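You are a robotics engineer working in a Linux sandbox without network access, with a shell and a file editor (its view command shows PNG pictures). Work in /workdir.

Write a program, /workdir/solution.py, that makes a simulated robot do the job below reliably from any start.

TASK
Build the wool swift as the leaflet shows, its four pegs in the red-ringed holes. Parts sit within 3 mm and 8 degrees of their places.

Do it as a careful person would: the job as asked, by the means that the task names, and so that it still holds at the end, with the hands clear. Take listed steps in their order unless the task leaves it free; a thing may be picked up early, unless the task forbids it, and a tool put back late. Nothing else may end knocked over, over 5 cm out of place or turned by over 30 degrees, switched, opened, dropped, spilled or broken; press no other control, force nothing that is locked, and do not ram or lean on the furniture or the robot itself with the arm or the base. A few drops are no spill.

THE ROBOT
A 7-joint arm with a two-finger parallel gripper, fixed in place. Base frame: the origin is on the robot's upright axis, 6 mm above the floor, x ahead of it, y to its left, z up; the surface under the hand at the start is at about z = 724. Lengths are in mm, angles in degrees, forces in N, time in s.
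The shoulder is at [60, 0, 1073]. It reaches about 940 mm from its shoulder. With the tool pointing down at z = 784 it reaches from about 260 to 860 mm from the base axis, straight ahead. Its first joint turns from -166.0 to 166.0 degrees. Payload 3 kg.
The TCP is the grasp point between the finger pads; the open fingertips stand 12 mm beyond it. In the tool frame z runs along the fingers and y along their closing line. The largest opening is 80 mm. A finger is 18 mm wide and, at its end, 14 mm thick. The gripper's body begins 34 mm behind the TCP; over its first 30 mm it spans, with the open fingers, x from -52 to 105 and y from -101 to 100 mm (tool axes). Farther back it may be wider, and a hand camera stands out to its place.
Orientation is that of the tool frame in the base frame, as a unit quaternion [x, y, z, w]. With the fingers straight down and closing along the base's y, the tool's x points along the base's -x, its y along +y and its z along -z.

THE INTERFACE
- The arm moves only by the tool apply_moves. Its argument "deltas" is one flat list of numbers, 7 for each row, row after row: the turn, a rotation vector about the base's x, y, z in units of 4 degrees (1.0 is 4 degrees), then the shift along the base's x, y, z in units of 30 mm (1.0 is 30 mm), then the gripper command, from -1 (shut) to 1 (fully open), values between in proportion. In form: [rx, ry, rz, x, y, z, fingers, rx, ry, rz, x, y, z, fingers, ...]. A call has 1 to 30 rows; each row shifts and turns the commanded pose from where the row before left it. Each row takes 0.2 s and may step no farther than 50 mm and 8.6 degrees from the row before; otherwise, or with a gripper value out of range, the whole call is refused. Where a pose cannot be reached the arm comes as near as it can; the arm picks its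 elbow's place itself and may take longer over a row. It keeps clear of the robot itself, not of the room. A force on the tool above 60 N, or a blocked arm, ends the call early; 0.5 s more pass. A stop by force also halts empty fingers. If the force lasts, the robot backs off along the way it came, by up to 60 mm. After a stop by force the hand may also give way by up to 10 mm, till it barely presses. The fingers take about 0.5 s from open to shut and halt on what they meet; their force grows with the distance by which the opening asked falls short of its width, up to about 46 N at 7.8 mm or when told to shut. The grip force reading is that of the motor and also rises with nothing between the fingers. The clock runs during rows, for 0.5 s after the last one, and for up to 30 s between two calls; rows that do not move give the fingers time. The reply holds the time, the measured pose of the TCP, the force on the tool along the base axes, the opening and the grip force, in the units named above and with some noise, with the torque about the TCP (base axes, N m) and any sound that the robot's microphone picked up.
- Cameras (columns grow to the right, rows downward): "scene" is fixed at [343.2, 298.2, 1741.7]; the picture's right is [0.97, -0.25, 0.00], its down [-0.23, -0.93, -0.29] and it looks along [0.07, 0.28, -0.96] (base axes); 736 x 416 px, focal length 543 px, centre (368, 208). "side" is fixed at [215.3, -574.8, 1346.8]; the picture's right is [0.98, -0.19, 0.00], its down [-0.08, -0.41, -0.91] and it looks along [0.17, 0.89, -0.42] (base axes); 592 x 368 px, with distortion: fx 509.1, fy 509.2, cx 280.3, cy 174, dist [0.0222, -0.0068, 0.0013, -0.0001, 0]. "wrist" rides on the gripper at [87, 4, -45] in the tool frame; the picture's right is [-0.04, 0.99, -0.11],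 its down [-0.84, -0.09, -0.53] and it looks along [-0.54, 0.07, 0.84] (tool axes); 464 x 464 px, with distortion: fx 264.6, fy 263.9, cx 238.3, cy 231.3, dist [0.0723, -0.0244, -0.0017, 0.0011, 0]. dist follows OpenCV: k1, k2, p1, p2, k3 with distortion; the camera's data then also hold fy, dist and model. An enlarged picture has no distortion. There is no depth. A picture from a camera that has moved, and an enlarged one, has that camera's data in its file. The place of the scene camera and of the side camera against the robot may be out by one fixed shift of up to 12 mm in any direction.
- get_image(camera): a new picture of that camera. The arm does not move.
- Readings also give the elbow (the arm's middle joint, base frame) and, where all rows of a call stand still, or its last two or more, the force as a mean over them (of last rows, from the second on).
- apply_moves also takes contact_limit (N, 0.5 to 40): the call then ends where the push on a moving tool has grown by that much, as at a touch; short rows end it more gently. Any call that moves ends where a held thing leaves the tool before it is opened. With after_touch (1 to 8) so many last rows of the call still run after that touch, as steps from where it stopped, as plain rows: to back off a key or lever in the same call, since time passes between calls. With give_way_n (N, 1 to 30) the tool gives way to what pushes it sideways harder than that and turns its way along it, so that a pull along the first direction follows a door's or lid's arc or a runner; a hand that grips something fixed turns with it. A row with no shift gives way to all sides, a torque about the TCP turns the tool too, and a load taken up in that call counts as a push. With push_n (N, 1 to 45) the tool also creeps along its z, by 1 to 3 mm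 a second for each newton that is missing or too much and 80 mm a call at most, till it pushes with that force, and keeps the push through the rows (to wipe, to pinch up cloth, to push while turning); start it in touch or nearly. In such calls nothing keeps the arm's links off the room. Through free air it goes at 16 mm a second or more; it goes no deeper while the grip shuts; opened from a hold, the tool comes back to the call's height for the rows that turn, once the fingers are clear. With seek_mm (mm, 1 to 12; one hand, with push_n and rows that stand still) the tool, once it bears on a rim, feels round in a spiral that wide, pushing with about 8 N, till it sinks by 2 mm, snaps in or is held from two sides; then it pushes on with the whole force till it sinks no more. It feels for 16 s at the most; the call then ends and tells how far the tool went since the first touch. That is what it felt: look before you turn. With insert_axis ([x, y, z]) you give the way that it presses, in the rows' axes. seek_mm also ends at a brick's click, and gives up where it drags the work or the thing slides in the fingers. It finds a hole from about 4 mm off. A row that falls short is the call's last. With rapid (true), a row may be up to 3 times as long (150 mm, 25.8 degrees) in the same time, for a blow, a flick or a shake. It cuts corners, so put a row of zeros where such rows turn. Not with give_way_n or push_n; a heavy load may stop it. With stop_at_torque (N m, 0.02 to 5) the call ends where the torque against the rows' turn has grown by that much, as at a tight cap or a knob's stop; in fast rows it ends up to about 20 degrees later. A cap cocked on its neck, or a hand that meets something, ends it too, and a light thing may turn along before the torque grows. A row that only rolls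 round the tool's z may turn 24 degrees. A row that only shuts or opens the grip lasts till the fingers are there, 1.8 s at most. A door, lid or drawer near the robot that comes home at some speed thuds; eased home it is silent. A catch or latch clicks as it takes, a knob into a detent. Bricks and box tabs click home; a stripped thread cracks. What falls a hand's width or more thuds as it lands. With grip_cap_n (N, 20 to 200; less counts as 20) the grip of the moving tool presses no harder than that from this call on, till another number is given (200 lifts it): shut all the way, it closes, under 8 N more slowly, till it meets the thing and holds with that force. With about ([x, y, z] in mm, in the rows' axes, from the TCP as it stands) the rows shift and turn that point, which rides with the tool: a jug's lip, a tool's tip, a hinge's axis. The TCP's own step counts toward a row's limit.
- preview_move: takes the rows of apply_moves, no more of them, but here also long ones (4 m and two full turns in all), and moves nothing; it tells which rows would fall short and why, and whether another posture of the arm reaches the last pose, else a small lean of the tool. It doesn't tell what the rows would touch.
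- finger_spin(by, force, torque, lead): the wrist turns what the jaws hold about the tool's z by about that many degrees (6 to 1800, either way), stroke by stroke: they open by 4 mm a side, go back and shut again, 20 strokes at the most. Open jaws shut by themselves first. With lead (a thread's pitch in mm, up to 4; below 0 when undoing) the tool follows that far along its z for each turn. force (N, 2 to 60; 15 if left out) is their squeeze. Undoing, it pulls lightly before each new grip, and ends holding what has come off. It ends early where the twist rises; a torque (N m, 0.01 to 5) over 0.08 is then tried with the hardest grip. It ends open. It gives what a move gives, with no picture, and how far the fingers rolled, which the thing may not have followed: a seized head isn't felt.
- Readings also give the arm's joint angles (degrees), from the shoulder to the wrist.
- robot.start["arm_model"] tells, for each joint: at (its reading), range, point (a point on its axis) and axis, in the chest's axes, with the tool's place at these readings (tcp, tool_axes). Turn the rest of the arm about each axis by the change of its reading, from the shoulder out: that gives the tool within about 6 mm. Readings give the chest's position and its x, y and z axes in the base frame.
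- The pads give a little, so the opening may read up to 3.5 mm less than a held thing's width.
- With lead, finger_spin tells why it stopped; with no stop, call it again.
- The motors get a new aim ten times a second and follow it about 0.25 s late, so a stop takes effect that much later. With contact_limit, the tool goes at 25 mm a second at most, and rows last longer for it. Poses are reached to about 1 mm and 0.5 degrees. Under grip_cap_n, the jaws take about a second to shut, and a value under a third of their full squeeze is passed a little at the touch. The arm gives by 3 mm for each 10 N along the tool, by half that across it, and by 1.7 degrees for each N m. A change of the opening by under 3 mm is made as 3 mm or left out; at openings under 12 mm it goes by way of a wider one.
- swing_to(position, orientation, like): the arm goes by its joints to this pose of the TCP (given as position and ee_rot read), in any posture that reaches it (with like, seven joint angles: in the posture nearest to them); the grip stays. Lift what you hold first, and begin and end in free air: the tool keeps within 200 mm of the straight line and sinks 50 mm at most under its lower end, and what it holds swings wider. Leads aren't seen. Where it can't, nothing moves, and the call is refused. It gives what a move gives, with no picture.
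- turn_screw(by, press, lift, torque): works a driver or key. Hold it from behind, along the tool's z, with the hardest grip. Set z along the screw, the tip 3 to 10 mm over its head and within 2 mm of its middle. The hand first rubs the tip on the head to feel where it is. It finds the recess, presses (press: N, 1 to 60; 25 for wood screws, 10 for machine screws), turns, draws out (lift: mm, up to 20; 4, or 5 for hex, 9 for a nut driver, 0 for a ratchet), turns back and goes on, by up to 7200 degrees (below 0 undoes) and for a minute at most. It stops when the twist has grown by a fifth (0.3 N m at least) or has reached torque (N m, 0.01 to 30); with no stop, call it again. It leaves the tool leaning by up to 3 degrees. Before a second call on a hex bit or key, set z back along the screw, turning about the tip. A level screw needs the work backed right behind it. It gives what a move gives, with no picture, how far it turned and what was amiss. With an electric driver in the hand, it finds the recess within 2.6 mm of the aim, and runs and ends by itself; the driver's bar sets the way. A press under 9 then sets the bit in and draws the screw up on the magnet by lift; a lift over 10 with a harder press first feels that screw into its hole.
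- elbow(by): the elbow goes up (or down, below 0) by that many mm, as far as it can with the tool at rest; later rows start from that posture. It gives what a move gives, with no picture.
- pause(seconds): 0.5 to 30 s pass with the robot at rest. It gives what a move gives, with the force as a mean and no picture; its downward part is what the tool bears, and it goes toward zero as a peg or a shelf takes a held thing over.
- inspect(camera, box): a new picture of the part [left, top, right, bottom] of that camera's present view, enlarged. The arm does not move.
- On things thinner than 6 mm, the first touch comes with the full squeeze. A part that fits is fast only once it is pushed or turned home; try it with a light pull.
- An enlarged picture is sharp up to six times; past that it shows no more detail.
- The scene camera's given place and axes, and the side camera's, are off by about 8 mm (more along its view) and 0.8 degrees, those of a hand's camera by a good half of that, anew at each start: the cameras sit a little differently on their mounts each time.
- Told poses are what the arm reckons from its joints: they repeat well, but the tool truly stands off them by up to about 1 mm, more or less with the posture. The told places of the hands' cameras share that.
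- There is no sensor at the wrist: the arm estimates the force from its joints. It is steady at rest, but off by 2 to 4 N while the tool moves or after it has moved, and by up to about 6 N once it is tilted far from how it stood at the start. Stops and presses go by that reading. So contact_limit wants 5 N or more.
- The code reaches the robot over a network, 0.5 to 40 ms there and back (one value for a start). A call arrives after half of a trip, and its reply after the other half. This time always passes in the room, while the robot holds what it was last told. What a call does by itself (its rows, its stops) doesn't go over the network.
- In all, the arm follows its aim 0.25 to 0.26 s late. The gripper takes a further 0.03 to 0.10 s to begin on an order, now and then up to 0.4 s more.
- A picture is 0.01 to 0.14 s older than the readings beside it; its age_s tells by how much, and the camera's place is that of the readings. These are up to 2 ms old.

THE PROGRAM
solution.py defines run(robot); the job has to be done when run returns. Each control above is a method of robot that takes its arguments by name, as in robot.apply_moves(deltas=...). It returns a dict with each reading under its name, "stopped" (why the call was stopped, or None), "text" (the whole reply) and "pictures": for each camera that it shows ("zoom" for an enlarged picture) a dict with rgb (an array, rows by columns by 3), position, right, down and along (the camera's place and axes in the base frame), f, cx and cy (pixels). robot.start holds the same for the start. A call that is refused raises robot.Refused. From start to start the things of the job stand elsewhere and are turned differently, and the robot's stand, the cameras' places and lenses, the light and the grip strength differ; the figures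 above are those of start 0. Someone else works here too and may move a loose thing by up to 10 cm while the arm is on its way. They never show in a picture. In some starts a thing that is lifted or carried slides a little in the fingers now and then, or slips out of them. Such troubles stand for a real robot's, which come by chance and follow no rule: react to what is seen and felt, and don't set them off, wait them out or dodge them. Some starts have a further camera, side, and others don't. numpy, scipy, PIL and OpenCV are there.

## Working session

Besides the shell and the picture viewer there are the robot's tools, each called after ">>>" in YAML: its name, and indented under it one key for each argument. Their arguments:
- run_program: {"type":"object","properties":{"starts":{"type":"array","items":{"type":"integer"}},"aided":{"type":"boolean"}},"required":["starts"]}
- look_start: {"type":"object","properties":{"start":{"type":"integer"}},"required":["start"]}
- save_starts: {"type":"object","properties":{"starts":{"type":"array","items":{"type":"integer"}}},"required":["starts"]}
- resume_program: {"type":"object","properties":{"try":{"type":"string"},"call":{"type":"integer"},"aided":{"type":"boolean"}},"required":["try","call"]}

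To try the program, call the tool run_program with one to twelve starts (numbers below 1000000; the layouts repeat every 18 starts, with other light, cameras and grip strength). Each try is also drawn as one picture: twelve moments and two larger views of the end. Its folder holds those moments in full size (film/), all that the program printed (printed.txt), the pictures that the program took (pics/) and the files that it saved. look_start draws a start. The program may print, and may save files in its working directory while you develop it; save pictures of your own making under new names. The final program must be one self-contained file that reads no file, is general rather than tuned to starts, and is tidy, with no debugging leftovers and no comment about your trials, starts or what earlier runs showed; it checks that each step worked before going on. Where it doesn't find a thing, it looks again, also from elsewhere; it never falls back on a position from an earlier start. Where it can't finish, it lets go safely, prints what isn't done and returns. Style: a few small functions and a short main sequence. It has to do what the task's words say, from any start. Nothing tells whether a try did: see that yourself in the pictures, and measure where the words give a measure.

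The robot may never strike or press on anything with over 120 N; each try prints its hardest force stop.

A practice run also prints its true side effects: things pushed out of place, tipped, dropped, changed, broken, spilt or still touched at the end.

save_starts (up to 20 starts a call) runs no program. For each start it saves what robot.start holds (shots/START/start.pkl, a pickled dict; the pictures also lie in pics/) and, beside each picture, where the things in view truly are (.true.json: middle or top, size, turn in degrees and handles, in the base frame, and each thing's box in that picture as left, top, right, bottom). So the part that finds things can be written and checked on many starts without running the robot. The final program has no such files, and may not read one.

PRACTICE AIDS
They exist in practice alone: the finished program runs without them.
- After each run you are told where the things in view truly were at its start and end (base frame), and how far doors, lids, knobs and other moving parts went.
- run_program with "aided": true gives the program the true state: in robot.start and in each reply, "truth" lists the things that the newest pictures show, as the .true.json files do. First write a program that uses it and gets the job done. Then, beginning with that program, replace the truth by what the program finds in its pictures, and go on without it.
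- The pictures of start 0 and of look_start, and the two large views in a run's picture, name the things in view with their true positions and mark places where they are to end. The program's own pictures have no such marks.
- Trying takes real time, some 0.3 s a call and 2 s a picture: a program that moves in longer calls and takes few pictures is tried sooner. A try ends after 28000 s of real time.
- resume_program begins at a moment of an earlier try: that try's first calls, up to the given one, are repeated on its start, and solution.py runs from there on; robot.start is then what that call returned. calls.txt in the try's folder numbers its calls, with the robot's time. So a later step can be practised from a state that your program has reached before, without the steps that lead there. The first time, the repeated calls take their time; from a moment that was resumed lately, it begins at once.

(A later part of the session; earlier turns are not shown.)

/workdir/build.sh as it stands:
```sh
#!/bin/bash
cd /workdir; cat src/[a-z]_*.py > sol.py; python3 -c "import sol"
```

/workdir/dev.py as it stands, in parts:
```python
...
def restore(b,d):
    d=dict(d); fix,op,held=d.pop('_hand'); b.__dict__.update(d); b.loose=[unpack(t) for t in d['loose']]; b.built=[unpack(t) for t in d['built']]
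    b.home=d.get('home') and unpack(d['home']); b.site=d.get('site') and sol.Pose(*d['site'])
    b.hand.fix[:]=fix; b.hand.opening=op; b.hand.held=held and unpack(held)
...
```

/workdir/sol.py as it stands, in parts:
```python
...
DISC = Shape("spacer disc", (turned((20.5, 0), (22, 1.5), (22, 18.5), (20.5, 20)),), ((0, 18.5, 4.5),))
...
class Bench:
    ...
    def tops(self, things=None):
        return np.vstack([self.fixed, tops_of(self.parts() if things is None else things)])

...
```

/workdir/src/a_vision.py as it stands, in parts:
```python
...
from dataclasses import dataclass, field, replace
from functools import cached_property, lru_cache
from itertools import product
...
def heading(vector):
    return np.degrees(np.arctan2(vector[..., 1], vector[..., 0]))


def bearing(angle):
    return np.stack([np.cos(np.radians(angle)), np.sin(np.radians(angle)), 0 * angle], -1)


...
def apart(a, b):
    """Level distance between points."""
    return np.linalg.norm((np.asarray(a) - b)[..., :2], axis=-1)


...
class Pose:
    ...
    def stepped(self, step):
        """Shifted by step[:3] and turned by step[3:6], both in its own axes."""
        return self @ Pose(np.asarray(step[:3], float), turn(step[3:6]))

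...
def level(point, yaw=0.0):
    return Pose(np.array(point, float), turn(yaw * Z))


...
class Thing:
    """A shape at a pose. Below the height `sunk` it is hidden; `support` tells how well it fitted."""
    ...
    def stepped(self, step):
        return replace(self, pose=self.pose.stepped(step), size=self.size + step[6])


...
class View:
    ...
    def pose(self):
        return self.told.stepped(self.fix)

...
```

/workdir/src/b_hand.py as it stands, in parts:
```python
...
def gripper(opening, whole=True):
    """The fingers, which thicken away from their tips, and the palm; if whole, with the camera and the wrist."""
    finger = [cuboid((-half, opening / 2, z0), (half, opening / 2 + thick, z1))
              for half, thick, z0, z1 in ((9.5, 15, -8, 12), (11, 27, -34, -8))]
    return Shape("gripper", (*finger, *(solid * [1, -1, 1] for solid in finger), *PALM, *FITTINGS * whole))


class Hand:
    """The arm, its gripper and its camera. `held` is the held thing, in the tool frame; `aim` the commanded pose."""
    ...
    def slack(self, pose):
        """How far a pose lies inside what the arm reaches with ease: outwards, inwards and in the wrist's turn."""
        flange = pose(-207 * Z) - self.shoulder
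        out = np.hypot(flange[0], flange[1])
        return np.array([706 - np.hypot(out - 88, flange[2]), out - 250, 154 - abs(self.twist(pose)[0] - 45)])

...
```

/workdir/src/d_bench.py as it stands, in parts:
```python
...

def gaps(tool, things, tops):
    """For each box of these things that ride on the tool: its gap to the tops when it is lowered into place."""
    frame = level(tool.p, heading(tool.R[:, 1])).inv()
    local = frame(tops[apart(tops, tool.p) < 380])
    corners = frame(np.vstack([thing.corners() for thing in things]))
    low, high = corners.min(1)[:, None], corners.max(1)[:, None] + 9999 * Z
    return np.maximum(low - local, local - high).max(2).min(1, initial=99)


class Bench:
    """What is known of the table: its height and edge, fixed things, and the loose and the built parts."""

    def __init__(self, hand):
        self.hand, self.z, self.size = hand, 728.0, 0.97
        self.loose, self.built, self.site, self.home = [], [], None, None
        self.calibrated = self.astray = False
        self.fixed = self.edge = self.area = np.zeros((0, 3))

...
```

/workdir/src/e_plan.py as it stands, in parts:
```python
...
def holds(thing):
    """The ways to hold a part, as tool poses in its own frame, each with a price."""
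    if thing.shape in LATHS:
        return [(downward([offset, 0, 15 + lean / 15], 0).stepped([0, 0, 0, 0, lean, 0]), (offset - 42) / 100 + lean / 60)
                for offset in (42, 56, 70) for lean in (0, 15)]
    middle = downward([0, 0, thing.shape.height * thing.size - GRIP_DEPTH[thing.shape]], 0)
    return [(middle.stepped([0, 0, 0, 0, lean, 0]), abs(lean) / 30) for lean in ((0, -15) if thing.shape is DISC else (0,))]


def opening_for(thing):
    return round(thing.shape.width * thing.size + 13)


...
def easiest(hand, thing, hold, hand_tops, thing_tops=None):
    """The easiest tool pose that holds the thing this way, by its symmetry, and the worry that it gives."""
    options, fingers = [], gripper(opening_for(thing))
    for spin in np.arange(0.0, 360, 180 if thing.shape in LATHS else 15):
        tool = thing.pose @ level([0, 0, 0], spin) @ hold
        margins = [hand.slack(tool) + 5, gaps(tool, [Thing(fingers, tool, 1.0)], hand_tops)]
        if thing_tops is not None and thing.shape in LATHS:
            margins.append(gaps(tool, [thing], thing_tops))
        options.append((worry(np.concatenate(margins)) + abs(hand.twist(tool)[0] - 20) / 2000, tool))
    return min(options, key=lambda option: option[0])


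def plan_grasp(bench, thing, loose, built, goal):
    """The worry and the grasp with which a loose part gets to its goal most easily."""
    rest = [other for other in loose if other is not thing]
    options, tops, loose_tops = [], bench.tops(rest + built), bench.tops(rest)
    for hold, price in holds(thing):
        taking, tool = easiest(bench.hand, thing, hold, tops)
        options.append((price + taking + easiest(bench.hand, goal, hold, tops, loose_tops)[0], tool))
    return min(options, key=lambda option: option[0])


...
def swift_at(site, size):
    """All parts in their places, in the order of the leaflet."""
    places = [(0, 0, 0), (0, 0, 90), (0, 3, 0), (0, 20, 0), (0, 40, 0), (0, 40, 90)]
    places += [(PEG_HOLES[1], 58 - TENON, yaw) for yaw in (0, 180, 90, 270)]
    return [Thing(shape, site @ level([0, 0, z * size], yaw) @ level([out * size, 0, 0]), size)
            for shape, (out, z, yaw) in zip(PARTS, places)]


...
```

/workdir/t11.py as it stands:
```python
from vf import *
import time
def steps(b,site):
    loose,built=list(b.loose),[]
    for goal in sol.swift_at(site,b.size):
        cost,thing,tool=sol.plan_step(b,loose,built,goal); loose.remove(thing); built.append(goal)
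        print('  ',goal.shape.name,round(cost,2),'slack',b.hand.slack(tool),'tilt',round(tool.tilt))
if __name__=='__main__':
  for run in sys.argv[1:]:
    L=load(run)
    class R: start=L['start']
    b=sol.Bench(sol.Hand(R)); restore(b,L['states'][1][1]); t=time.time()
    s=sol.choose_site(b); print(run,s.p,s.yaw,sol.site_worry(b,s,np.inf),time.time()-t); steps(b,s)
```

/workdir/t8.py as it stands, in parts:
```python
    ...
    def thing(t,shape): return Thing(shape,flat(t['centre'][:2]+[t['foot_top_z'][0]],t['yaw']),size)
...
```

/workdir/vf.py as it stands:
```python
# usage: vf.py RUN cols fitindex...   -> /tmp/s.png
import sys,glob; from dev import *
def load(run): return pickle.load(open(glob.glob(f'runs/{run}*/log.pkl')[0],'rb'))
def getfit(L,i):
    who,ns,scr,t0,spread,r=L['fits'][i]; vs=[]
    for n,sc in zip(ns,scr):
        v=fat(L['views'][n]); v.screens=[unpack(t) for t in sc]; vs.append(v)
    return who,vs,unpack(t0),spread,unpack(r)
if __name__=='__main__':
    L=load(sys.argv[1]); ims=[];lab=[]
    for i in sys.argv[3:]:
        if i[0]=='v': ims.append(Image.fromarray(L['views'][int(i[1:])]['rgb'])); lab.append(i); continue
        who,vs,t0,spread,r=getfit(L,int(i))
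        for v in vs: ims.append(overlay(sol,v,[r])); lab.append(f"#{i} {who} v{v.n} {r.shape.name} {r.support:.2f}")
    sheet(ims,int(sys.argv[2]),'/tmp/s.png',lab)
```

```bash
cd /workdir && python3 - <<'E'
def sub(f,a,b):
    s=open(f).read(); assert s.count(a)==1,(f,a,s.count(a)); open(f,'w').write(s.replace(a,b))
sub('src/e_plan.py','''    return [(middle.stepped([0, 0, 0, 0, lean, 0]), abs(lean) / 30) for lean in ((0, -15) if thing.shape is DISC else (0,))]''',
'''    return [(middle.stepped([0, 0, 0, 0, lean, 0]), abs(lean) / 20) for lean in (0, 15, -15, 30)]''')
sub('src/e_plan.py','''    options, tops, loose_tops = [], bench.tops(rest + built), bench.tops(rest)
    for hold, price in holds(thing):
        taking, tool = easiest(bench.hand, thing, hold, tops)
        options.append((price + taking + easiest(bench.hand, goal, hold, tops, loose_tops)[0], tool))
    return min(options, key=lambda option: option[0])
''','''    best, tops, loose_tops = (np.inf, None), bench.tops(rest + built), bench.tops(rest)
    for hold, price in holds(thing):
        if price < best[0]:
            taking, tool = easiest(bench.hand, thing, hold, tops)
            cost = price + taking + easiest(bench.hand, goal, hold, tops, loose_tops)[0]
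            best = (cost, tool) if cost < best[0] else best
    return best
''')
E
./build.sh; python3 -m cProfile -s cumtime t11.py 014_start5 | head -50
```

```text
014_start5 [640.    0.2 736. ] 170.0 106.18851159428876 53.056832790374756
   base bar 0.11 slack [ 16.01 518.21 150.94] tilt 0
   cross bar 0.33 slack [ 75.93 457.37  59.49] tilt 0
   spindle 0.08 slack [178.49 360.94 142.8 ] tilt 0
   spacer disc 104.5 slack [ 19.6  514.75  28.84] tilt 15
   lower arm 0.34 slack [ 44.36 489.54  94.45] tilt 0
   upper arm 0.41 slack [297.11 230.3   90.28] tilt 0
   peg 0.27 slack [ 38.31 505.07 124.01] tilt 0
   peg 0.06 slack [ 58.24 485.13 135.44] tilt 0
   peg 0.09 slack [107.36 435.95  47.08] tilt 0
   peg 0.0 slack [ 85.99 457.35 125.82] tilt 0
         13242543 function calls (13225855 primitive calls) in 54.614 seconds

   Ordered by: cumulative time

   ncalls  tottime  percall  cumtime  percall filename:lineno(function)
    416/1    0.004    0.000   54.730   54.730 {built-in method builtins.exec}
        1    0.000    0.000   54.730   54.730 t11.py:1(<module>)
      387    0.003    0.000   53.772    0.139 sol.py:908(plan_step)
      640    0.021    0.000   53.768    0.084 sol.py:896(plan_grasp)
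     2430    0.281    0.000   53.520    0.022 sol.py:884(easiest)
       42    0.026    0.001   52.556    1.251 sol.py:923(site_worry)
        1    0.001    0.001   51.795   51.795 sol.py:960(choose_site)
    33162    9.061    0.000   44.718    0.001 sol.py:618(gaps)
   715768   32.251    0.000   32.251    0.000 {method 'reduce' of 'numpy.ufunc' objects}
    66372    0.034    0.000   29.343    0.000 {method 'max' of 'numpy.ndarray' objects}
    66372    0.019    0.000   29.309    0.000 _methods.py:41(_amax)
    63938    1.286    0.000    7.174    0.000 sol.py:438(twist)
    33204    0.781    0.000    4.545    0.000 sol.py:55(apart)
    33204    1.529    0.000    3.757    0.000 _linalg.py:2623(norm)
    31974    0.161    0.000    3.611    0.000 sol.py:444(slack)
   127877    1.477    0.000    2.981    0.000 numeric.py:2373(isclose)
    63938    0.753    0.000    2.980    0.000 sol.py:35(rotvec)
        1    0.000    0.000    1.265    1.265 t11.py:3(steps)
   511508    0.418    0.000    1.214    0.000 fromnumeric.py:89(_wrapreduction_any_all)
   383631    0.189    0.000    1.161    0.000 fromnumeric.py:2589(all)
   215849    0.998    0.000    1.028    0.000 sol.py:65(__call__)
       58    0.002    0.000    0.860    0.015 __init__.py:1(<module>)
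   134361    0.583    0.000    0.625    0.000 sol.py:30(turn)
   127877    0.276    0.000    0.603    0.000 _linalg.py:2380(det)
    31964    0.229    0.000    0.508    0.000 sol.py:880(worry)
        1    0.479    0.479    0.501    0.501 sol.py:941(roomy_sites)
    66026    0.101    0.000    0.468    0.000 sol.py:93(level)
   255754    0.167    0.000    0.452    0.000 {method 'all' of 'numpy.generic' objects}
    511/1    0.002    0.000    0.386    0.386 <frozen importlib._bootstrap>:1349(_find_and_load)
    510/1    0.001    0.000    0.386    0.386 <frozen importlib._bootstrap>:1304(_find_and_load_unlocked)
    490/1    0.001    0.000    0.386    0.386 <frozen importlib._bootstrap>:911(_load_unlocked)
    399/1    0.001    0.000    0.386    0.386 <frozen importlib._bootstrap_external>:1017(exec_module)
   1218/3    0.001    0.000    0.385    0.128 <frozen importlib._bootstrap>:480(_call_with_frames_removed)
        1    0.000    0.000    0.385    0.385 vf.py:1(<module>)
```

```bash
cd /workdir && python3 - <<'E'
def sub(f,a,b):
    s=open(f).read(); assert s.count(a)==1,(f,a,s.count(a)); open(f,'w').write(s.replace(a,b))
sub('src/d_bench.py','''    local = frame(tops[apart(tops, tool.p) < 380])
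    corners = frame(np.vstack([thing.corners() for thing in things]))
    low, high = corners.min(1)[:, None], corners.max(1)[:, None] + 9999 * Z
    return np.maximum(low - local, local - high).max(2).min(1, initial=99)
''','''    corners, local = frame(np.vstack([thing.corners() for thing in things])), frame(tops)
    low, high = corners.min(1)[..., None], corners.max(1)[..., None]
    x, y, z = local[(np.abs(local[:, 0]) < np.abs(corners).max() + 40) & (local[:, 2] > low[:, 2].min() - 40)].T
    return reduce(np.maximum, (low[:, 0] - x, x - high[:, 0], low[:, 1] - y, y - high[:, 1], low[:, 2] - z)).min(1, initial=40)
''')
sub('src/a_vision.py','from functools import cached_property, lru_cache','from functools import cached_property, lru_cache, reduce')
sub('src/e_plan.py','''    options, fingers = [], gripper(opening_for(thing))
''','''    options, fingers, hand_tops = [], gripper(opening_for(thing)), hand_tops[apart(hand_tops, thing.pose.p) < 260]
''')
E
./build.sh; python3 - <<'E'
from vf import *
L=load('014_start5')
class R: start=L['start']
b=sol.Bench(sol.Hand(R)); restore(b,L['states'][1][1])
disc=[t for t in b.loose if t.shape is sol.DISC][0]
tops=b.tops([t for t in b.loose if t is not disc and t.shape not in sol.BARS])
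goal=sol.swift_at(sol.level([640,0,736],170),b.size)
for hold,price in sol.holds(disc):
    c,tool=sol.easiest(b.hand,disc,hold,tops); print(c,tool.yaw,b.hand.slack(tool),sol.gaps(tool,[sol.Thing(sol.gripper(sol.opening_for(disc)),tool,1)],tops))
    tp=b.tops(goal[:3]); c,tool=sol.easiest(b.hand,goal[3],hold,tp); print('   ',c,tool.yaw,b.hand.slack(tool),sol.gaps(tool,[sol.Thing(sol.gripper(sol.opening_for(disc)),tool,1)],tp))
E
```

```text
128.11766842137777 -90.00000000000001 [-31.38 567.48  73.84] [40.   40.   40.   40.   29.33 28.69 40.   40.   27.69]
    0.7744825349301478 -160.0 [206.13 330.   129.02] [10.33 24.13 10.33 24.13  6.04 30.13 30.13 40.   40.  ]
1.3057024817688534 -45.000000000000014 [ 19.6  514.75  28.84] [40.   40.   30.53 20.21  5.02 21.24 40.   40.    2.12]
    102.45522379410767 -160.0 [155.07 380.61 129.02] [ 8.28 24.13  8.28 24.13 -3.88 40.   34.97 40.   40.  ]
110.24175339586189 135.0 [ 19.6  514.75  99.16] [ 30.53  20.21  40.    40.     5.02  40.    10.84 -13.09   2.12]
    102.47496186976075 -160.0 [253.84 279.98 129.02] [ 8.28 24.13  8.28 24.13 -3.88 30.14 40.   24.32 40.  ]
128.60442354332602 165.00000000000003 [-132.34  665.34  129.16] [13.63 10.01 40.   40.    7.91 40.   40.   40.   29.82]
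    113.62263451281275 -160.0 [104.52 428.17 129.02] [  7.18  23.75   7.18  23.75 -15.38  38.63  37.68  34.89  38.21]
```

```bash
cd /workdir && python3 - <<'E'
import re
s=open('src/d_bench.py').read()
a=s.index('def gaps('); b=s.index('class Bench')
s=s[:a]+'''def gaps(tool, things, tops):
    """For each box of these things that ride on the tool: its gap to the tops when it is lowered into place."""
    sides = bearing(heading(tool.R[:, 1]) + np.arange(0.0, 360, 90))
    normals = np.vstack([sides, -Z, tool.R.T[::2] * np.where(tool.R[2, ::2, None] > 0, -1, 1)])
    extents, beyond = (np.vstack([thing.corners() for thing in things]) @ normals.T).max(1), normals @ tops.T
    beyond = beyond[:, (beyond < extents.max(0)[:, None] + 40).all(0)]
    return reduce(np.maximum, (row - extent[:, None] for row, extent in zip(beyond, extents.T))).min(1, initial=40)


'''+s[b:]
open('src/d_bench.py','w').write(s)
E
./build.sh; python3 t11.py 014_start5 014_start4 014_start14
```

```text
014_start5 [640.    0.2 736. ] 170.0 4.470780809515684 10.947806358337402
   base bar 0.13 slack [ 16.01 518.21 150.94] tilt 0
   cross bar 0.34 slack [ 75.93 457.37  59.49] tilt 0
   spindle 0.1 slack [178.49 360.94 142.8 ] tilt 0
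   spacer disc 2.63 slack [  7.41 527.1   58.84] tilt 15
   lower arm 0.35 slack [ 44.36 489.54  94.45] tilt 0
   upper arm 0.42 slack [297.11 230.3   90.28] tilt 0
   peg 0.29 slack [ 38.31 505.07 124.01] tilt 0
   peg 0.08 slack [ 58.24 485.13 135.44] tilt 0
   peg 0.1 slack [107.36 435.95  47.08] tilt 0
   peg 0.03 slack [ 85.99 457.35 125.82] tilt 0
014_start4 [305.35 540.4  722.47] 109.37730537571736 4.230687802370568 7.9104979038238525
   base bar 0.12 slack [154.28 374.52 150.14] tilt 0
   cross bar 1.3 slack [ -0.24 532.38 143.77] tilt 0
   spindle 0.08 slack [203.26 334.11 129.4 ] tilt 0
   spacer disc 1.21 slack [146.38 384.45  57.14] tilt 0
   lower arm 0.84 slack [ 37.37 494.14  42.62] tilt 0
   upper arm 0.45 slack [ 32.5  499.1   67.05] tilt 0
   peg 0.09 slack [109.84 432.82 128.73] tilt 0
   peg 0.08 slack [ 58.36 484.4   90.66] tilt 0
   peg 0.16 slack [118.58 424.05 122.46] tilt 0
   peg 0.03 slack [ 77.77 464.95 121.76] tilt 0
014_start14 [120.1 579.9 739.6] 50.00000000000001 3.732562672679411 1.7652206420898438
   base bar 0.69 slack [178.73 353.28  18.36] tilt 0
   cross bar 0.65 slack [ 64.54 469.61  83.6 ] tilt 0
   spindle 0.06 slack [268.37 271.12 130.69] tilt 0
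   spacer disc 0.89 slack [323.98 205.84 129.03] tilt 0
   lower arm 0.41 slack [262.57 267.14 127.9 ] tilt 0
   upper arm 0.63 slack [ 16.38 517.49  75.8 ] tilt 15
   peg 0.21 slack [124.54 419.11  79.59] tilt 0
   peg 0.07 slack [106.02 437.64 128.75] tilt 0
   peg 0.1 slack [177.08 366.54  51.24] tilt 0
   peg 0.03 slack [156.88 386.74 130.69] tilt 0
```

>>> run_program:
  starts: [1,2,3,6,8,9,10,11,12,13,15,16]

```text
start 1: the program ran to its end; ended at 403 s after 294 calls; force stops 0; side effects: none; picture: runs/017_start1/film.png
truly, at the start (base frame, mm): 
truly, at the end (base frame, mm): swift base bar middle [353.0, 508.0, 739.0], turned -52.0 degrees; swift cross bar middle [353.0, 508.0, 739.0], turned -143.0 degrees; steel spindle middle [353.0, 508.0, 766.0], turned -11.0 degrees; swift spacer disc middle [353.0, 508.0, 759.0], turned -48.0 degrees; swift arm middle [352.0, 508.0, 777.0], turned -52.0 degrees; swift arm middle [351.0, 508.0, 777.0], turned -143.0 degrees; swift peg middle [242.0, 424.0, 823.0], turned 80.0 degrees; swift peg middle [461.0, 592.0, 825.0], turned 5.0 degrees; swift peg middle [436.0, 399.0, 824.0], turned -25.0 degrees; swift peg middle [268.0, 618.0, 824.0], turned -40.0 degrees; wool swift leaflet middle [682.0, 645.0, 868.0], turned -48.0 degrees
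, -8, 107, 7, 39, -18]  
      [276] t=381.4 apply  n=2 p=[669.2, 188.1, 832.3] e=[ 0.5 -2.3  2.2] F=[-0.2, 0.5, 1.4] w=20.4 j=[25, 34, -8, 107, 7, 39, -18]  
      [277] t=383.3 apply {'contact_limit': 20} n=6 p=[669.5, 187.4, 862.3] e=[ 0.8 -2.7  2.3] F=[0.2, 1.0, -0.9] w=20.4 j=[25, 31, -8, 108, 6, 42, -17]  
   fit#108 regard_held [278] peg p=[669.85 186.65 762.81] yaw=-150.0 tilt=0.4 sup=0.90 d=[ 0.12  0.52 -0.5 ] [ 0.37 -0.06  0.  ]
      [279] t=384.3 apply  n=2 p=[669.3, 187.3, 872.5] e=[ 0.6 -2.8  2.2] F=[-1.2, 1.6, -0.6] w=20.4 j=[25, 30, -9, 108, 6, 43, -17]  
      [280] t=388.6 apply  n=19 p=[526.7, 603.4, 904.4] e=[-0.3 -2.4  1.6] F=[0.5, 0.4, 0.5] w=20.4 j=[48, 50, 7, 67, -5, 63, -28]  
      [282] t=390.6 apply  n=7 p=[399.4, 619.5, 905.3] e=[ 1.  -2.8  1.8] F=[0.6, 0.5, 0.4] w=20.4 j=[56, 38, 7, 88, -5, 54, -19]  
   fit#109 refit [281, 283] upper arm p=[351.28 507.96 767.64] yaw=-142.5 tilt=0.2 sup=0.87 d=[-2.08  0.04 -0.12] [ 0.08  0.14 -0.17]
      [284] t=392.0 apply  n=4 p=[460.4, 591.0, 900.6] e=[ 0.9 -3.3  1.4] F=[-1.2, 0.8, 0.8] w=20.4 j=[51, 40, 6, 86, -4, 55, -24]  
   fit#110 regard_held [285] peg p=[460.44 591.67 800.95] yaw=-97.4 tilt=0.2 sup=0.91 d=[-0.4   0.33 -0.24] [ 0.24 -0.05 -0.  ]
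      [286] t=393.2 apply  n=3 p=[460.1, 590.3, 889.3] e=[ 0.7 -3.7  1.6] F=[0.2, 1.2, 1.9] w=20.4 j=[51, 41, 6, 86, -4, 53, -24]  
      [287] t=395.9 apply {'contact_limit': 7} n=11 p=[460.1, 591.0, 870.3] e=[ 0.7 -3.2  2.3] F=[-0.3, 0.6, 2.2] w=20.4 j=[51, 42, 6, 86, -5, 52, -24]  
      [288] t=397.1 apply  n=2 p=[460.1, 591.1, 869.8] e=[ 0.7 -3.1  1.8] F=[0.0, 0.5, 1.1] w=35.4 j=[51, 43, 6, 86, -5, 52, -24]  
      [289] t=398.8 apply  n=6 p=[460.5, 590.6, 909.2] e=[ 1.1 -3.7  1.3] F=[-0.8, 0.6, -1.7] w=35.4 j=[51, 39, 7, 85, -5, 56, -24]  
      [290] t=399.9 apply  n=2 p=[460.5, 590.6, 909.1] e=[ 1.1 -3.7  1.2] F=[-0.8, 0.5, -1.6] w=79.9 j=[51, 39, 7, 85, -5, 56, -24]  
      [291] t=401.0 apply  n=3 p=[527.3, 602.0, 948.3] e=[ 0.6 -3.4  1.4] F=[0.2, 0.9, 0.6] w=79.9 j=[48, 48, 6, 65, -5, 68, -28]  
      [293] t=402.6 apply  n=5 p=[398.5, 618.6, 950.1] e=[ 0.6 -3.6  2.2] F=[1.4, 1.2, -0.2] w=79.9 j=[54, 35, 9, 86, -6, 60, -18]  
   fit#111 refit [292, 294] upper arm p=[351.02 507.97 767.97] yaw=-142.6 tilt=0.2 sup=0.97 d=[ 0.21 -0.17  0.22] [ 0.01  0.2  -0.1 ]
   fit#112 check_part [292, 294] peg p=[460.75 591.35 770.5 ] yaw=-97.5 tilt=0.3 sup=0.97 d=[-0.2   0.71  0.78] [0.13 0.23 0.  ]
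      misfit 1.07
END built 10 cpu 22.177270891

start 2: the program ran to its end; ended at 390 s after 291 calls; force stops 0; side effects: none; picture: runs/017_start2/film.png
truly, at the start (base frame, mm): 
truly, at the end (base frame, mm): swift base bar middle [434.0, 507.0, 737.0], turned -86.0 degrees; swift cross bar middle [433.0, 507.0, 737.0], turned 4.0 degrees; steel spindle middle [434.0, 508.0, 762.0], turned -7.0 degrees; swift spacer disc middle [434.0, 508.0, 756.0], turned -99.0 degrees; swift arm middle [434.0, 508.0, 774.0], turned 95.0 degrees; swift arm middle [434.0, 508.0, 774.0], turned -175.0 degrees; swift peg middle [565.0, 519.0, 818.0], turned -27.0 degrees; swift peg middle [302.0, 497.0, 818.0], turned -100.0 degrees; swift peg middle [422.0, 640.0, 818.0], turned -8.0 degrees; swift peg middle [445.0, 377.0, 818.0], turned -25.0 degrees; wool swift leaflet middle [665.0, 656.0, 855.0], turned -54.0 degrees
0, 41, -9]  
      [273] t=370.8 apply  n=2 p=[629.5, 325.0, 827.3] e=[ 0.5  1.2 -0.3] F=[1.1, 1.8, 0.5] w=19.5 j=[20, 38, 10, 102, -10, 41, -9]  
      [274] t=372.7 apply {'contact_limit': 20} n=7 p=[628.8, 325.7, 857.2] e=[ 0.   1.7 -0.5] F=[-0.6, 1.6, -0.2] w=19.5 j=[20, 35, 11, 103, -9, 44, -9]  
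   fit#102 regard_held [275] peg p=[628.75 326.01 763.16] yaw=-135.2 tilt=0.2 sup=0.92 d=[ 0.07 -0.97  0.29] [-0.35 -0.05  0.  ]
      [276] t=373.7 apply  n=2 p=[628.7, 325.9, 867.2] e=[-0.1  1.8 -0.3] F=[0.6, 1.9, -0.2] w=19.5 j=[20, 34, 11, 103, -9, 44, -10]  
      [277] t=376.1 apply  n=9 p=[631.3, 507.0, 897.0] e=[-0.2  1.3 -1.1] F=[1.0, 2.2, 0.0] w=19.5 j=[32, 52, 15, 67, -14, 63, -16]  
      [279] t=378.0 apply  n=7 p=[514.5, 563.8, 896.6] e=[ 0.   1.3 -0.8] F=[-0.8, 3.2, 0.2] w=19.5 j=[38, 43, 17, 82, -14, 57, -6]  
   fit#103 refit [278, 280] upper arm p=[433.62 509.27 766.56] yaw=-175.1 tilt=0.2 sup=0.98 d=[-0.43  0.3   0.37] [-0.09  0.12 -0.17]
      [281] t=379.5 apply  n=4 p=[564.9, 521.0, 893.2] e=[-0.4  2.  -0.8] F=[-0.3, 2.3, -0.1] w=19.5 j=[34, 44, 16, 82, -14, 56, -12]  
   fit#104 regard_held [282] peg p=[564.52 521.18 799.12] yaw=-115.2 tilt=0.3 sup=0.88 d=[ 0.05 -0.24  0.01] [-0.2  -0.01  0.  ]
      [283] t=380.7 apply  n=3 p=[565.1, 521.2, 881.1] e=[-0.3  2.3 -1. ] F=[-0.6, 2.5, -0.6] w=19.5 j=[34, 45, 16, 82, -14, 55, -12]  
      [284] t=383.5 apply {'contact_limit': 7} n=11 p=[565.1, 520.3, 862.1] e=[-0.3  1.6 -1. ] F=[-0.2, 2.1, 2.4] w=19.5 j=[34, 46, 15, 82, -15, 53, -11]  
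      [285] t=384.6 apply  n=2 p=[565.1, 520.2, 862.1] e=[-0.3  1.5 -1. ] F=[0.0, 2.1, 2.3] w=33.6 j=[34, 46, 15, 82, -15, 53, -11]  
      [286] t=386.3 apply  n=6 p=[565.0, 520.1, 902.4] e=[-0.4  1.7 -0.6] F=[1.0, 3.0, 0.2] w=33.6 j=[34, 43, 16, 82, -14, 57, -12]  
      [287] t=387.5 apply  n=2 p=[565.0, 520.1, 902.3] e=[-0.4  1.7 -0.7] F=[0.8, 3.0, 0.2] w=80.0 j=[34, 43, 16, 82, -14, 57, -12]  
      [288] t=388.6 apply  n=3 p=[632.2, 510.3, 943.3] e=[-0.4  1.5 -0.5] F=[1.5, 2.5, -0.1] w=80.0 j=[33, 50, 15, 64, -13, 68, -17]  
      [290] t=390.3 apply  n=5 p=[514.7, 565.6, 941.8] e=[-0.3  1.4 -0.3] F=[-0.2, 1.7, 2.0] w=80.0 j=[38, 40, 17, 80, -13, 61, -6]  
   fit#105 refit [289, 291] upper arm p=[433.45 509.43 766.5 ] yaw=-175.1 tilt=0.2 sup=0.99 d=[ 0.16 -0.18  0.31] [0.  0.2 0. ]
   fit#106 check_part [289, 291] peg p=[565.   520.31 768.82] yaw=-115.2 tilt=0.1 sup=0.98 d=[0.31 0.34 0.74] [0.02 0.09 0.  ]
      misfit 0.88
END built 10 cpu 19.659762449

start 3: the program ran to its end; ended at 344 s after 242 calls; force stops 0; side effects: ys arm0 is still touched; picture: runs/017_start3/film.png
truly, at the start (base frame, mm): 
truly, at the end (base frame, mm): 
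pply  n=7 p=[518.3, 428.4, 830.5] e=[-0.3  0.4 -0. ] F=[-0.5, -1.9, -3.2] w=33.4 j=[54, 34, -11, 108, 13, 40, 53]  
   fit#92 refit [226, 228] base bar p=[435.65 385.75 724.54] yaw=161.2 tilt=0.2 sup=0.99 d=[0.84 0.93 0.33] [0.   0.16 0.16]
   fit#93 refit [226, 228] cross bar p=[435.48 385.81 724.21] yaw=-109.5 tilt=0.0 sup=0.00 d=[-0.   -0.18  0.  ] [-0.    0.   -0.68]
SETBACK the cross bar is not where it was put
== call 228: step 4 lower arm
      [229] t=328.9 apply  n=11 p=[444.8, 295.5, 1024.8] e=[-0.7 -1.   0.4] F=[0.3, -0.5, -1.5] w=33.4 j=[51, -8, -13, 134, -2, 53, 33]  
      [231] t=331.8 apply  n=12 p=[346.0, 392.8, 1024.8] e=[-0.6 -0.1  0.7] F=[0.5, -1.7, -1.0] w=33.4 j=[61, -7, -7, 134, -1, 53, -31]  
   fit#94 find_swift [230, 232] cross bar p=[436.28 386.02 724.21] yaw=-108.9 tilt=0.0 sup=0.88 d=[-0.46  0.51  0.  ] [ 0.    0.   -0.17]
   fit#95 regard_held [233] lower arm p=[ 342.88  350.49 1006.29] yaw=85.8 tilt=2.4 sup=0.93 d=[-0.01  0.   -0.02] [ 0.04 -0.04  0.01]
      [234] t=335.9 apply  n=16 p=[475.5, 304.3, 829.9] e=[ 0.3 -0.3  0.1] F=[-0.4, -1.3, -1.5] w=33.4 j=[57, 21, -20, 133, 18, 30, 41]  
      [236] t=337.8 apply  n=7 p=[517.9, 427.7, 829.6] e=[ 0.3  0.3 -0.2] F=[-0.6, -0.1, -2.2] w=33.4 j=[58, 35, -16, 108, 18, 41, 50]  
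   fit#96 refit [235, 237] base bar p=[437.17 385.85 724.33] yaw=161.0 tilt=0.0 sup=0.99 d=[-0.89 -0.12  0.12] [0.   0.04 0.04]
   fit#97 refit [235, 237] cross bar p=[436.08 386.22 724.21] yaw=-109.4 tilt=0.0 sup=1.00 d=[-0.   -1.15 -0.  ] [ 0.    0.   -0.48]
   fit#98 spindle_top [235, 237] spindle p=[436.28 386.43 727.2 ] yaw=-109.4 tilt=1.8 sup=0.74 d=[-0.26  0.12  0.  ] [ 0.16 -1.79 -0.  ]
      [238] t=339.2 apply  n=4 p=[477.9, 374.3, 826.3] e=[ 0.4 -0.1 -0.5] F=[0.6, 0.3, -0.1] w=33.4 j=[61, 27, -18, 123, 19, 34, 47]  
   fit#99 regard_held [239] lower arm p=[437.11 388.63 810.09] yaw=-19.2 tilt=0.1 sup=0.85 d=[0.02 0.05 0.03] [ 0.06  0.03 -0.03]
      [240] t=340.3 apply  n=3 p=[477.9, 374.6, 814.5] e=[ 0.6  0.2 -0.5] F=[-0.2, -0.7, 0.3] w=33.4 j=[60, 28, -18, 123, 20, 32, 47]  
      [241] t=342.1 apply {'contact_limit': 7} n=20 p=[478.0, 374.6, 811.1] e=[0. 0. 0.] F=[-1.7, -1.3, 1.4] w=33.4 j=[60, 29, -17, 123, 21, 32, 46] STOP stopped in row 6: the force on the tool changed by as much as was aske 
      [242] t=343.6 apply  n=5 p=[477.9, 374.1, 826.5] e=[-0.1 -0.5 -0.4] F=[1.0, -1.7, -2.1] w=33.4 j=[60, 27, -18, 123, 19, 34, 47]  
SETBACK the lower arm did not go in
END built 4 cpu 25.822380893

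start 6: the program ran to its end; ended at 442 s after 316 calls; force stops 0; side effects: none; picture: runs/017_start6/film.png
truly, at the start (base frame, mm): 
truly, at the end (base frame, mm): swift base bar middle [381.0, 516.0, 747.0], turned -131.0 degrees; swift cross bar middle [381.0, 516.0, 747.0], turned -41.0 degrees; steel spindle middle [380.0, 516.0, 773.0], turned -7.0 degrees; swift spacer disc middle [380.0, 517.0, 766.0], turned 53.0 degrees; swift arm middle [380.0, 517.0, 785.0], turned 49.0 degrees; swift arm middle [380.0, 517.0, 785.0], turned -41.0 degrees; swift peg middle [484.0, 426.0, 832.0], turned -32.0 degrees; swift peg middle [275.0, 608.0, 832.0], turned -77.0 degrees; swift peg middle [288.0, 412.0, 832.0], turned -17.0 degrees; swift peg middle [471.0, 621.0, 832.0], turned -63.0 degrees; wool swift leaflet middle [689.0, 654.0, 859.0], turned -64.0 degrees
2, 10, 109, -8, 39, -17]  
      [298] t=422.3 apply  n=2 p=[641.7, 237.5, 840.6] e=[0.4 5.1 2.7] F=[2.0, -0.8, 0.9] w=20.3 j=[13, 32, 10, 110, -8, 39, -18]  
      [299] t=424.2 apply {'contact_limit': 20} n=7 p=[641.8, 237.7, 870.8] e=[0.5 5.3 2.8] F=[0.8, -2.9, -0.4] w=20.3 j=[12, 29, 10, 110, -7, 42, -18]  
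   fit#124 regard_held [300] peg p=[642.2  237.85 771.23] yaw=-135.0 tilt=0.2 sup=0.90 d=[0.24 1.08 0.2 ] [ 0.21  0.   -0.  ]
      [301] t=425.2 apply  n=2 p=[641.8, 237.9, 880.4] e=[0.5 5.6 2.5] F=[-0.3, -0.9, -0.4] w=20.3 j=[12, 28, 11, 110, -7, 43, -18]  
      [302] t=427.7 apply  n=10 p=[551.1, 413.2, 912.8] e=[0.7 5.  2.7] F=[-0.4, -1.8, 0.0] w=20.5 j=[23, 28, 18, 106, -11, 48, -17]  
      [304] t=429.7 apply  n=7 p=[434.3, 471.3, 914.6] e=[0.3 5.  3.6] F=[1.4, -1.0, -0.5] w=20.5 j=[31, 22, 22, 115, -11, 44, -5]  
   fit#125 refit [303, 305] upper arm p=[380.39 516.93 776.38] yaw=-41.0 tilt=0.1 sup=0.99 d=[0.4  0.19 0.14] [ 0.13 -0.06 -0.05]
      [306] t=431.2 apply  n=4 p=[484.6, 425.6, 909.3] e=[0.4 4.6 3.1] F=[0.2, -0.5, 0.3] w=20.5 j=[26, 22, 20, 116, -10, 44, -12]  
   fit#126 regard_held [307] peg p=[484.43 425.71 810.12] yaw=-116.3 tilt=0.1 sup=0.93 d=[0.2  0.2  0.05] [ 0.18 -0.01 -0.  ]
      [308] t=432.4 apply  n=3 p=[484.6, 426.7, 896.8] e=[0.3 5.4 2.6] F=[0.8, -2.4, 0.5] w=20.5 j=[26, 24, 20, 116, -11, 43, -12]  
      [309] t=435.1 apply {'contact_limit': 7} n=11 p=[484.8, 426.8, 877.3] e=[0.4 5.6 2.8] F=[-0.7, -0.6, -0.5] w=20.5 j=[26, 26, 19, 116, -12, 41, -11]  
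      [310] t=436.0 apply  n=2 p=[484.8, 426.8, 877.3] e=[0.4 5.6 2.8] F=[-0.8, -0.5, -0.8] w=35.6 j=[26, 26, 19, 116, -12, 41, -11]  
      [311] t=437.7 apply  n=6 p=[484.5, 426.5, 917.2] e=[0.1 5.  2.8] F=[0.8, -1.2, -1.5] w=35.6 j=[26, 22, 20, 115, -10, 45, -13]  
      [312] t=439.3 apply  n=2 p=[484.5, 426.5, 917.1] e=[0.1 5.  2.7] F=[0.8, -1.2, -1.5] w=80.1 j=[26, 22, 20, 115, -10, 45, -13]  
      [313] t=440.4 apply  n=3 p=[551.4, 416.2, 956.2] e=[-0.   5.4  2.6] F=[1.8, -0.9, 1.3] w=80.1 j=[23, 25, 19, 104, -9, 54, -18]  
      [315] t=441.9 apply  n=5 p=[434.6, 473.6, 957.3] e=[-0.1  5.9  2.3] F=[0.2, -0.8, -0.6] w=80.1 j=[30, 18, 23, 114, -8, 50, -7]  
   fit#127 refit [314, 316] upper arm p=[380.24 516.86 776.45] yaw=-41.0 tilt=0.2 sup=0.99 d=[-0.07 -0.15  0.2 ] [ 0.02 -0.17 -0.03]
   fit#128 check_part [314, 316] peg p=[484.34 426.3  779.17] yaw=-116.0 tilt=0.1 sup=0.98 d=[-0.15 -0.54  0.94] [0.03 0.1  0.  ]
      misfit 1.1
END built 10 cpu 25.3570259

start 8: the program ran to its end; ended at 429 s after 314 calls; force stops 0; side effects: none; picture: runs/017_start8/film.png
truly, at the start (base frame, mm): 
truly, at the end (base frame, mm): swift base bar middle [260.0, 502.0, 744.0], turned -29.0 degrees; swift cross bar middle [260.0, 502.0, 744.0], turned 62.0 degrees; steel spindle middle [259.0, 502.0, 770.0], turned -10.0 degrees; swift spacer disc middle [259.0, 502.0, 763.0], turned 61.0 degrees; swift arm middle [259.0, 502.0, 782.0], turned -29.0 degrees; swift arm middle [259.0, 502.0, 782.0], turned -119.0 degrees; swift peg middle [137.0, 568.0, 829.0], turned 38.0 degrees; swift peg middle [379.0, 435.0, 829.0], turned -18.0 degrees; swift peg middle [325.0, 623.0, 829.0], turned -10.0 degrees; swift peg middle [192.0, 381.0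, 829.0], turned -85.0 degrees; wool swift leaflet middle [624.0, 759.0, 859.0], turned -36.0 degrees
t=408.0 apply  n=2 p=[605.0, 421.6, 837.7] e=[ 0.3 -2.  -0.6] F=[-0.5, -1.0, 0.4] w=20.6 j=[28, 42, 12, 93, -11, 46, -15]  
      [297] t=409.9 apply {'contact_limit': 20} n=6 p=[605.1, 421.8, 867.9] e=[ 0.5 -1.8 -0.3] F=[0.5, -0.7, -0.2] w=20.6 j=[27, 39, 13, 94, -11, 49, -16]  
   fit#109 regard_held [298] peg p=[604.75 421.91 768.52] yaw=-120.2 tilt=0.1 sup=0.91 d=[ 0.27 -0.08 -0.22] [ 0.07 -0.01 -0.  ]
      [299] t=410.9 apply  n=2 p=[604.7, 421.6, 878.3] e=[-0.2 -2.2 -0.2] F=[0.2, -1.0, 0.4] w=20.6 j=[27, 38, 13, 94, -10, 50, -16]  
      [300] t=414.3 apply  n=14 p=[391.3, 645.5, 910.8] e=[ 1.  -1.7 -0.3] F=[1.2, -0.7, -1.0] w=20.6 j=[46, 44, 22, 81, -17, 59, -19]  
      [302] t=416.3 apply  n=7 p=[260.4, 641.0, 910.5] e=[ 0.4 -2.8 -0.5] F=[0.5, -1.5, -0.1] w=20.6 j=[51, 34, 25, 98, -17, 52, -9]  
   fit#110 refit [301, 303] upper arm p=[258.7  501.95 773.37] yaw=-118.9 tilt=0.2 sup=0.99 d=[-0.78 -0.25  0.28] [-0.1   0.15 -0.06]
      [304] t=417.8 apply  n=4 p=[325.5, 623.8, 906.9] e=[ 0.4 -1.6 -0.2] F=[0.2, -2.0, -0.3] w=20.6 j=[47, 35, 24, 96, -17, 52, -14]  
   fit#111 regard_held [305] peg p=[325.03 622.86 804.91] yaw=-88.7 tilt=0.2 sup=0.91 d=[ 0.22  0.11 -2.27] [0.04 0.05 0.  ]
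      [306] t=418.8 apply  n=2 p=[325.6, 622.8, 896.7] e=[ 0.6 -2.6 -0.5] F=[0.7, -1.3, -0.1] w=20.6 j=[47, 36, 23, 96, -17, 51, -14]  
      [307] t=421.6 apply {'contact_limit': 7} n=11 p=[325.6, 623.6, 877.1] e=[ 0.7 -2.1 -0.4] F=[-1.0, -1.4, 0.6] w=20.6 j=[47, 38, 23, 96, -18, 49, -13]  
      [308] t=422.7 apply  n=2 p=[325.6, 623.6, 877.0] e=[ 0.7 -2.1 -0.5] F=[-1.5, -1.3, 0.6] w=35.4 j=[47, 38, 23, 96, -18, 49, -14]  
      [309] t=424.5 apply  n=6 p=[326.1, 623.2, 917.3] e=[ 1.  -2.6 -0.1] F=[-0.1, -0.4, -0.7] w=35.4 j=[46, 34, 24, 96, -17, 53, -15]  
      [310] t=425.8 apply  n=2 p=[326.1, 623.2, 917.3] e=[ 1.  -2.6 -0.1] F=[0.1, -0.4, -0.9] w=80.0 j=[46, 34, 24, 96, -17, 53, -15]  
      [311] t=427.0 apply  n=3 p=[390.3, 644.1, 956.9] e=[ 0.4 -3.  -0.5] F=[0.0, -1.4, -1.6] w=80.0 j=[46, 40, 23, 80, -16, 63, -20]  
      [313] t=428.7 apply  n=5 p=[260.1, 641.4, 957.8] e=[ 0.1 -2.8 -0.1] F=[0.3, -1.5, -0.6] w=80.0 j=[50, 30, 26, 96, -16, 57, -10]  
   fit#112 refit [312, 314] upper arm p=[258.62 501.9  773.32] yaw=-118.9 tilt=0.2 sup=0.99 d=[ 0.08 -0.05  0.23] [-0.02  0.19  0.08]
   fit#113 check_part [312, 314] peg p=[325.29 622.99 775.87] yaw=-89.0 tilt=0.1 sup=0.96 d=[-0.23  0.09  0.8 ] [ 0.09 -0.01  0.  ]
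      misfit 0.84
END built 10 cpu 27.357042803

start 9: the program ran to its end; ended at 578 s after 404 calls; force stops 0; side effects: none; picture: runs/017_start9/film.png
truly, at the start (base frame, mm): 
truly, at the end (base frame, mm): swift base bar middle [580.0, 0.0, 744.0], turned -30.0 degrees; swift cross bar middle [580.0, 0.0, 744.0], turned -120.0 degrees; steel spindle middle [581.0, -1.0, 771.0], turned -63.0 degrees; swift spacer disc middle [581.0, -1.0, 764.0], turned 45.0 degrees; swift arm middle [582.0, -2.0, 783.0], turned -30.0 degrees; swift arm middle [582.0, -2.0, 783.0], turned -120.0 degrees; swift peg middle [650.0, 117.0, 829.0], turned 24.0 degrees; swift peg middle [513.0, -121.0, 829.0], turned -79.0 degrees; swift peg middle [463.0, 67.0, 829.0], turned -66.0 degrees; swift peg middle [700.0, -70.0, 829.0], turned -126.0 degrees; wool swift leaflet middle [928.0, 9.0, 877.0], turned -92.0 degrees
, 838.0] e=[ 1.5 -0.7  0.8] F=[0.5, 0.5, 0.4] w=20.1 j=[-161, -58, 117, 105, 62, 60, -56]  
      [387] t=560.1 apply {'contact_limit': 20} n=6 p=[570.1, -367.6, 868.2] e=[ 1.3 -0.3  1.2] F=[0.6, 0.3, -0.5] w=20.1 j=[-160, -56, 114, 105, 60, 62, -55]  
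   fit#150 regard_held [388] peg p=[ 570.02 -367.64  768.5 ] yaw=164.6 tilt=0.1 sup=0.92 d=[ 0.01 -0.21 -0.42] [ 0.08 -0.02 -0.  ]
      [389] t=561.1 apply  n=2 p=[569.8, -367.8, 878.0] e=[ 1.1 -0.7  0.5] F=[0.5, -0.4, -1.6] w=20.1 j=[-159, -56, 113, 105, 59, 62, -54]  
      [390] t=563.4 apply  n=9 p=[533.1, -184.1, 911.3] e=[ 1.5 -0.6  0.8] F=[2.3, 1.1, 0.4] w=20.1 j=[-122, -42, 99, 131, 54, 55, -58]  
      [392] t=565.4 apply  n=7 p=[533.4, -53.6, 911.3] e=[ 2.1 -0.1  0.7] F=[0.5, 1.1, -0.7] w=20.1 j=[-101, -44, 94, 137, 56, 56, -45]  
   fit#151 refit [391, 393] upper arm p=[580.89  -2.92 774.07] yaw=59.7 tilt=0.1 sup=0.99 d=[-0.74  0.11  0.07] [-0.03  0.09 -0.08]
      [394] t=566.9 apply  n=4 p=[511.7, -121.1, 907.3] e=[ 1.3 -0.   0.9] F=[1.4, 0.7, 0.2] w=20.1 j=[-108, -42, 94, 139, 56, 54, -54]  
   fit#152 regard_held [395] peg p=[ 511.09 -120.85  806.55] yaw=179.9 tilt=0.1 sup=0.90 d=[ 0.47 -0.03 -1.04] [-0.02  0.    0.  ]
      [396] t=568.1 apply  n=3 p=[513.1, -121.2, 896.1] e=[ 2.1 -0.   0.7] F=[1.2, 1.1, 0.5] w=20.1 j=[-110, -42, 96, 139, 57, 53, -54]  
      [397] t=570.8 apply {'contact_limit': 7} n=11 p=[513.0, -121.6, 875.7] e=[ 2.3 -0.3 -0.1] F=[1.5, 0.6, 0.9] w=20.1 j=[-113, -42, 101, 139, 60, 50, -55]  
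      [398] t=572.0 apply  n=2 p=[513.0, -121.6, 875.7] e=[ 2.3 -0.3 -0.1] F=[1.4, 0.7, 0.6] w=35.0 j=[-113, -42, 101, 139, 60, 50, -55]  
      [399] t=573.7 apply  n=6 p=[513.5, -121.3, 915.3] e=[2.4 0.1 0. ] F=[1.1, 1.6, -0.5] w=35.0 j=[-107, -41, 93, 139, 54, 54, -52]  
      [400] t=575.0 apply  n=2 p=[513.6, -121.4, 915.3] e=[ 2.5 -0.   0. ] F=[1.1, 1.5, -0.5] w=80.0 j=[-107, -41, 93, 139, 54, 54, -52]  
      [401] t=576.2 apply  n=3 p=[533.7, -186.3, 955.6] e=[2.6 0.1 0.4] F=[0.5, 0.2, 0.0] w=80.0 j=[-118, -40, 92, 130, 49, 59, -55]  
      [403] t=577.9 apply  n=5 p=[534.4, -55.9, 954.8] e=[ 2.7  0.6 -0.1] F=[0.9, 1.2, 0.2] w=80.0 j=[-96, -44, 86, 136, 52, 61, -43]  
   fit#153 refit [402, 404] upper arm p=[581.21  -3.06 773.97] yaw=59.9 tilt=0.1 sup=0.99 d=[ 0.05 -0.35 -0.03] [-0.09 -0.01  0.22]
   fit#154 check_part [402, 404] peg p=[ 512.67 -121.42  776.27] yaw=179.9 tilt=0.0 sup=0.99 d=[-0.03 -0.08  0.31] [-0.01 -0.05  0.  ]
      misfit 0.32
END built 10 cpu 35.555339738

start 10: the program ran to its end; ended at 419 s after 304 calls; force stops 0; side effects: none; picture: runs/017_start10/film.png
truly, at the start (base frame, mm): 
truly, at the end (base frame, mm): swift base bar middle [260.0, 522.0, 744.0], turned 60.0 degrees; swift cross bar middle [260.0, 522.0, 744.0], turned 150.0 degrees; steel spindle middle [260.0, 523.0, 772.0], turned 3.0 degrees; swift spacer disc middle [259.0, 523.0, 765.0], turned 180.0 degrees; swift arm middle [259.0, 524.0, 784.0], turned -121.0 degrees; swift arm middle [259.0, 523.0, 784.0], turned -31.0 degrees; swift peg middle [333.0, 646.0, 832.0], turned 50.0 degrees; swift peg middle [186.0, 402.0, 832.0], turned -12.0 degrees; swift peg middle [381.0, 450.0, 832.0], turned -17.0 degrees; swift peg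 middle [137.0, 597.0, 832.0], turned -64.0 degrees; wool swift leaflet middle [523.0, 790.0, 867.0], turned -42.0 degrees
-0.67] [-0.16  0.03  0.  ]
   fit#109 regard_held [288] peg p=[609.28 405.93 768.06] yaw=-120.4 tilt=1.0 sup=0.63 d=[ 2.16 -0.1  -0.81] [-0.29 -1.08  0.01]
   fit#110 regard_held [288] peg p=[609.4  406.24 760.54] yaw=-120.4 tilt=0.7 sup=0.91 d=[ 1.83 -0.16 -0.34] [-0.3  -0.68  0.  ]
   fit#111 regard_held [288] peg p=[609.42 406.26 760.44] yaw=-120.4 tilt=0.8 sup=0.90 d=[ 1.79 -0.16  7.56] [-0.3  -0.81 -0.  ]
      [289] t=402.4 apply  n=2 p=[610.9, 407.8, 890.3] e=[-2.2  6.1  5. ] F=[-0.5, -0.7, 0.7] w=21.1 j=[24, 37, 15, 94, -11, 50, -16]  
      [290] t=404.5 apply  n=8 p=[449.8, 454.8, 924.2] e=[-2.7  5.8  5.1] F=[0.3, -0.6, 1.0] w=21.1 j=[28, 20, 23, 116, -11, 44, -18]  
      [292] t=406.5 apply  n=7 p=[324.8, 489.4, 923.7] e=[-2.3  6.9  5.1] F=[1.7, -2.3, 0.4] w=21.1 j=[35, 14, 27, 126, -10, 41, -6]  
   fit#112 refit [291, 293] upper arm p=[259.66 522.81 775.17] yaw=-30.8 tilt=0.1 sup=0.99 d=[ 0.79 -0.59 -0.01] [0.09 0.12 0.03]
      [294] t=408.0 apply  n=4 p=[381.8, 451.4, 919.6] e=[-2.3  6.7  5. ] F=[-0.4, 0.5, 1.4] w=21.1 j=[30, 14, 25, 126, -9, 40, -14]  
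   fit#113 regard_held [295] peg p=[381.49 451.5  809.68] yaw=-105.6 tilt=0.3 sup=0.91 d=[ 0.13 -0.08  0.09] [-0.04  0.08  0.  ]
      [296] t=409.2 apply  n=3 p=[381.4, 450.9, 907.4] e=[-2.7  6.1  4.8] F=[-1.0, 0.3, 1.5] w=21.1 j=[30, 16, 25, 127, -10, 39, -13]  
      [297] t=412.1 apply {'contact_limit': 7} n=12 p=[382.6, 451.0, 888.2] e=[-1.7  6.1  5.7] F=[0.9, -0.2, 3.7] w=21.1 j=[31, 18, 24, 126, -12, 37, -12]  
      [298] t=413.1 apply  n=2 p=[381.9, 451.1, 888.0] e=[-2.4  6.2  5.5] F=[-0.8, -1.1, 2.5] w=35.2 j=[31, 18, 24, 126, -12, 37, -12]  
      [299] t=415.0 apply  n=7 p=[381.8, 450.7, 928.2] e=[-2.3  5.8  5.4] F=[0.4, -1.5, -1.1] w=35.2 j=[29, 13, 25, 126, -8, 42, -14]  
      [300] t=416.4 apply  n=2 p=[381.8, 450.7, 928.2] e=[-2.3  5.8  5.4] F=[0.4, -1.5, -1.1] w=79.6 j=[29, 13, 25, 126, -8, 42, -14]  
      [301] t=417.5 apply  n=3 p=[449.3, 452.6, 968.7] e=[-2.7  6.2  5.4] F=[-1.1, -0.3, 0.5] w=79.6 j=[27, 16, 24, 115, -8, 50, -20]  
      [303] t=419.1 apply  n=5 p=[324.3, 487.3, 968.0] e=[-2.7  5.9  5.2] F=[0.2, -1.2, 0.1] w=79.6 j=[33, 9, 29, 124, -6, 47, -8]  
   fit#114 refit [302, 304] upper arm p=[259.58 523.04 775.18] yaw=-31.0 tilt=0.1 sup=0.99 d=[-0.19  0.16 -0.  ] [ 0.    0.07 -0.29]
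   fit#115 check_part [302, 304] peg p=[381.34 449.97 777.5 ] yaw=-105.9 tilt=0.2 sup=0.98 d=[-0.18  0.02  0.29] [-0.04  0.21 -0.  ]
      misfit 0.34
END built 10 cpu 24.095184559

start 11: the program ran to its end; ended at 464 s after 337 calls; force stops 0; side effects: none; picture: runs/017_start11/film.png
truly, at the start (base frame, mm): 
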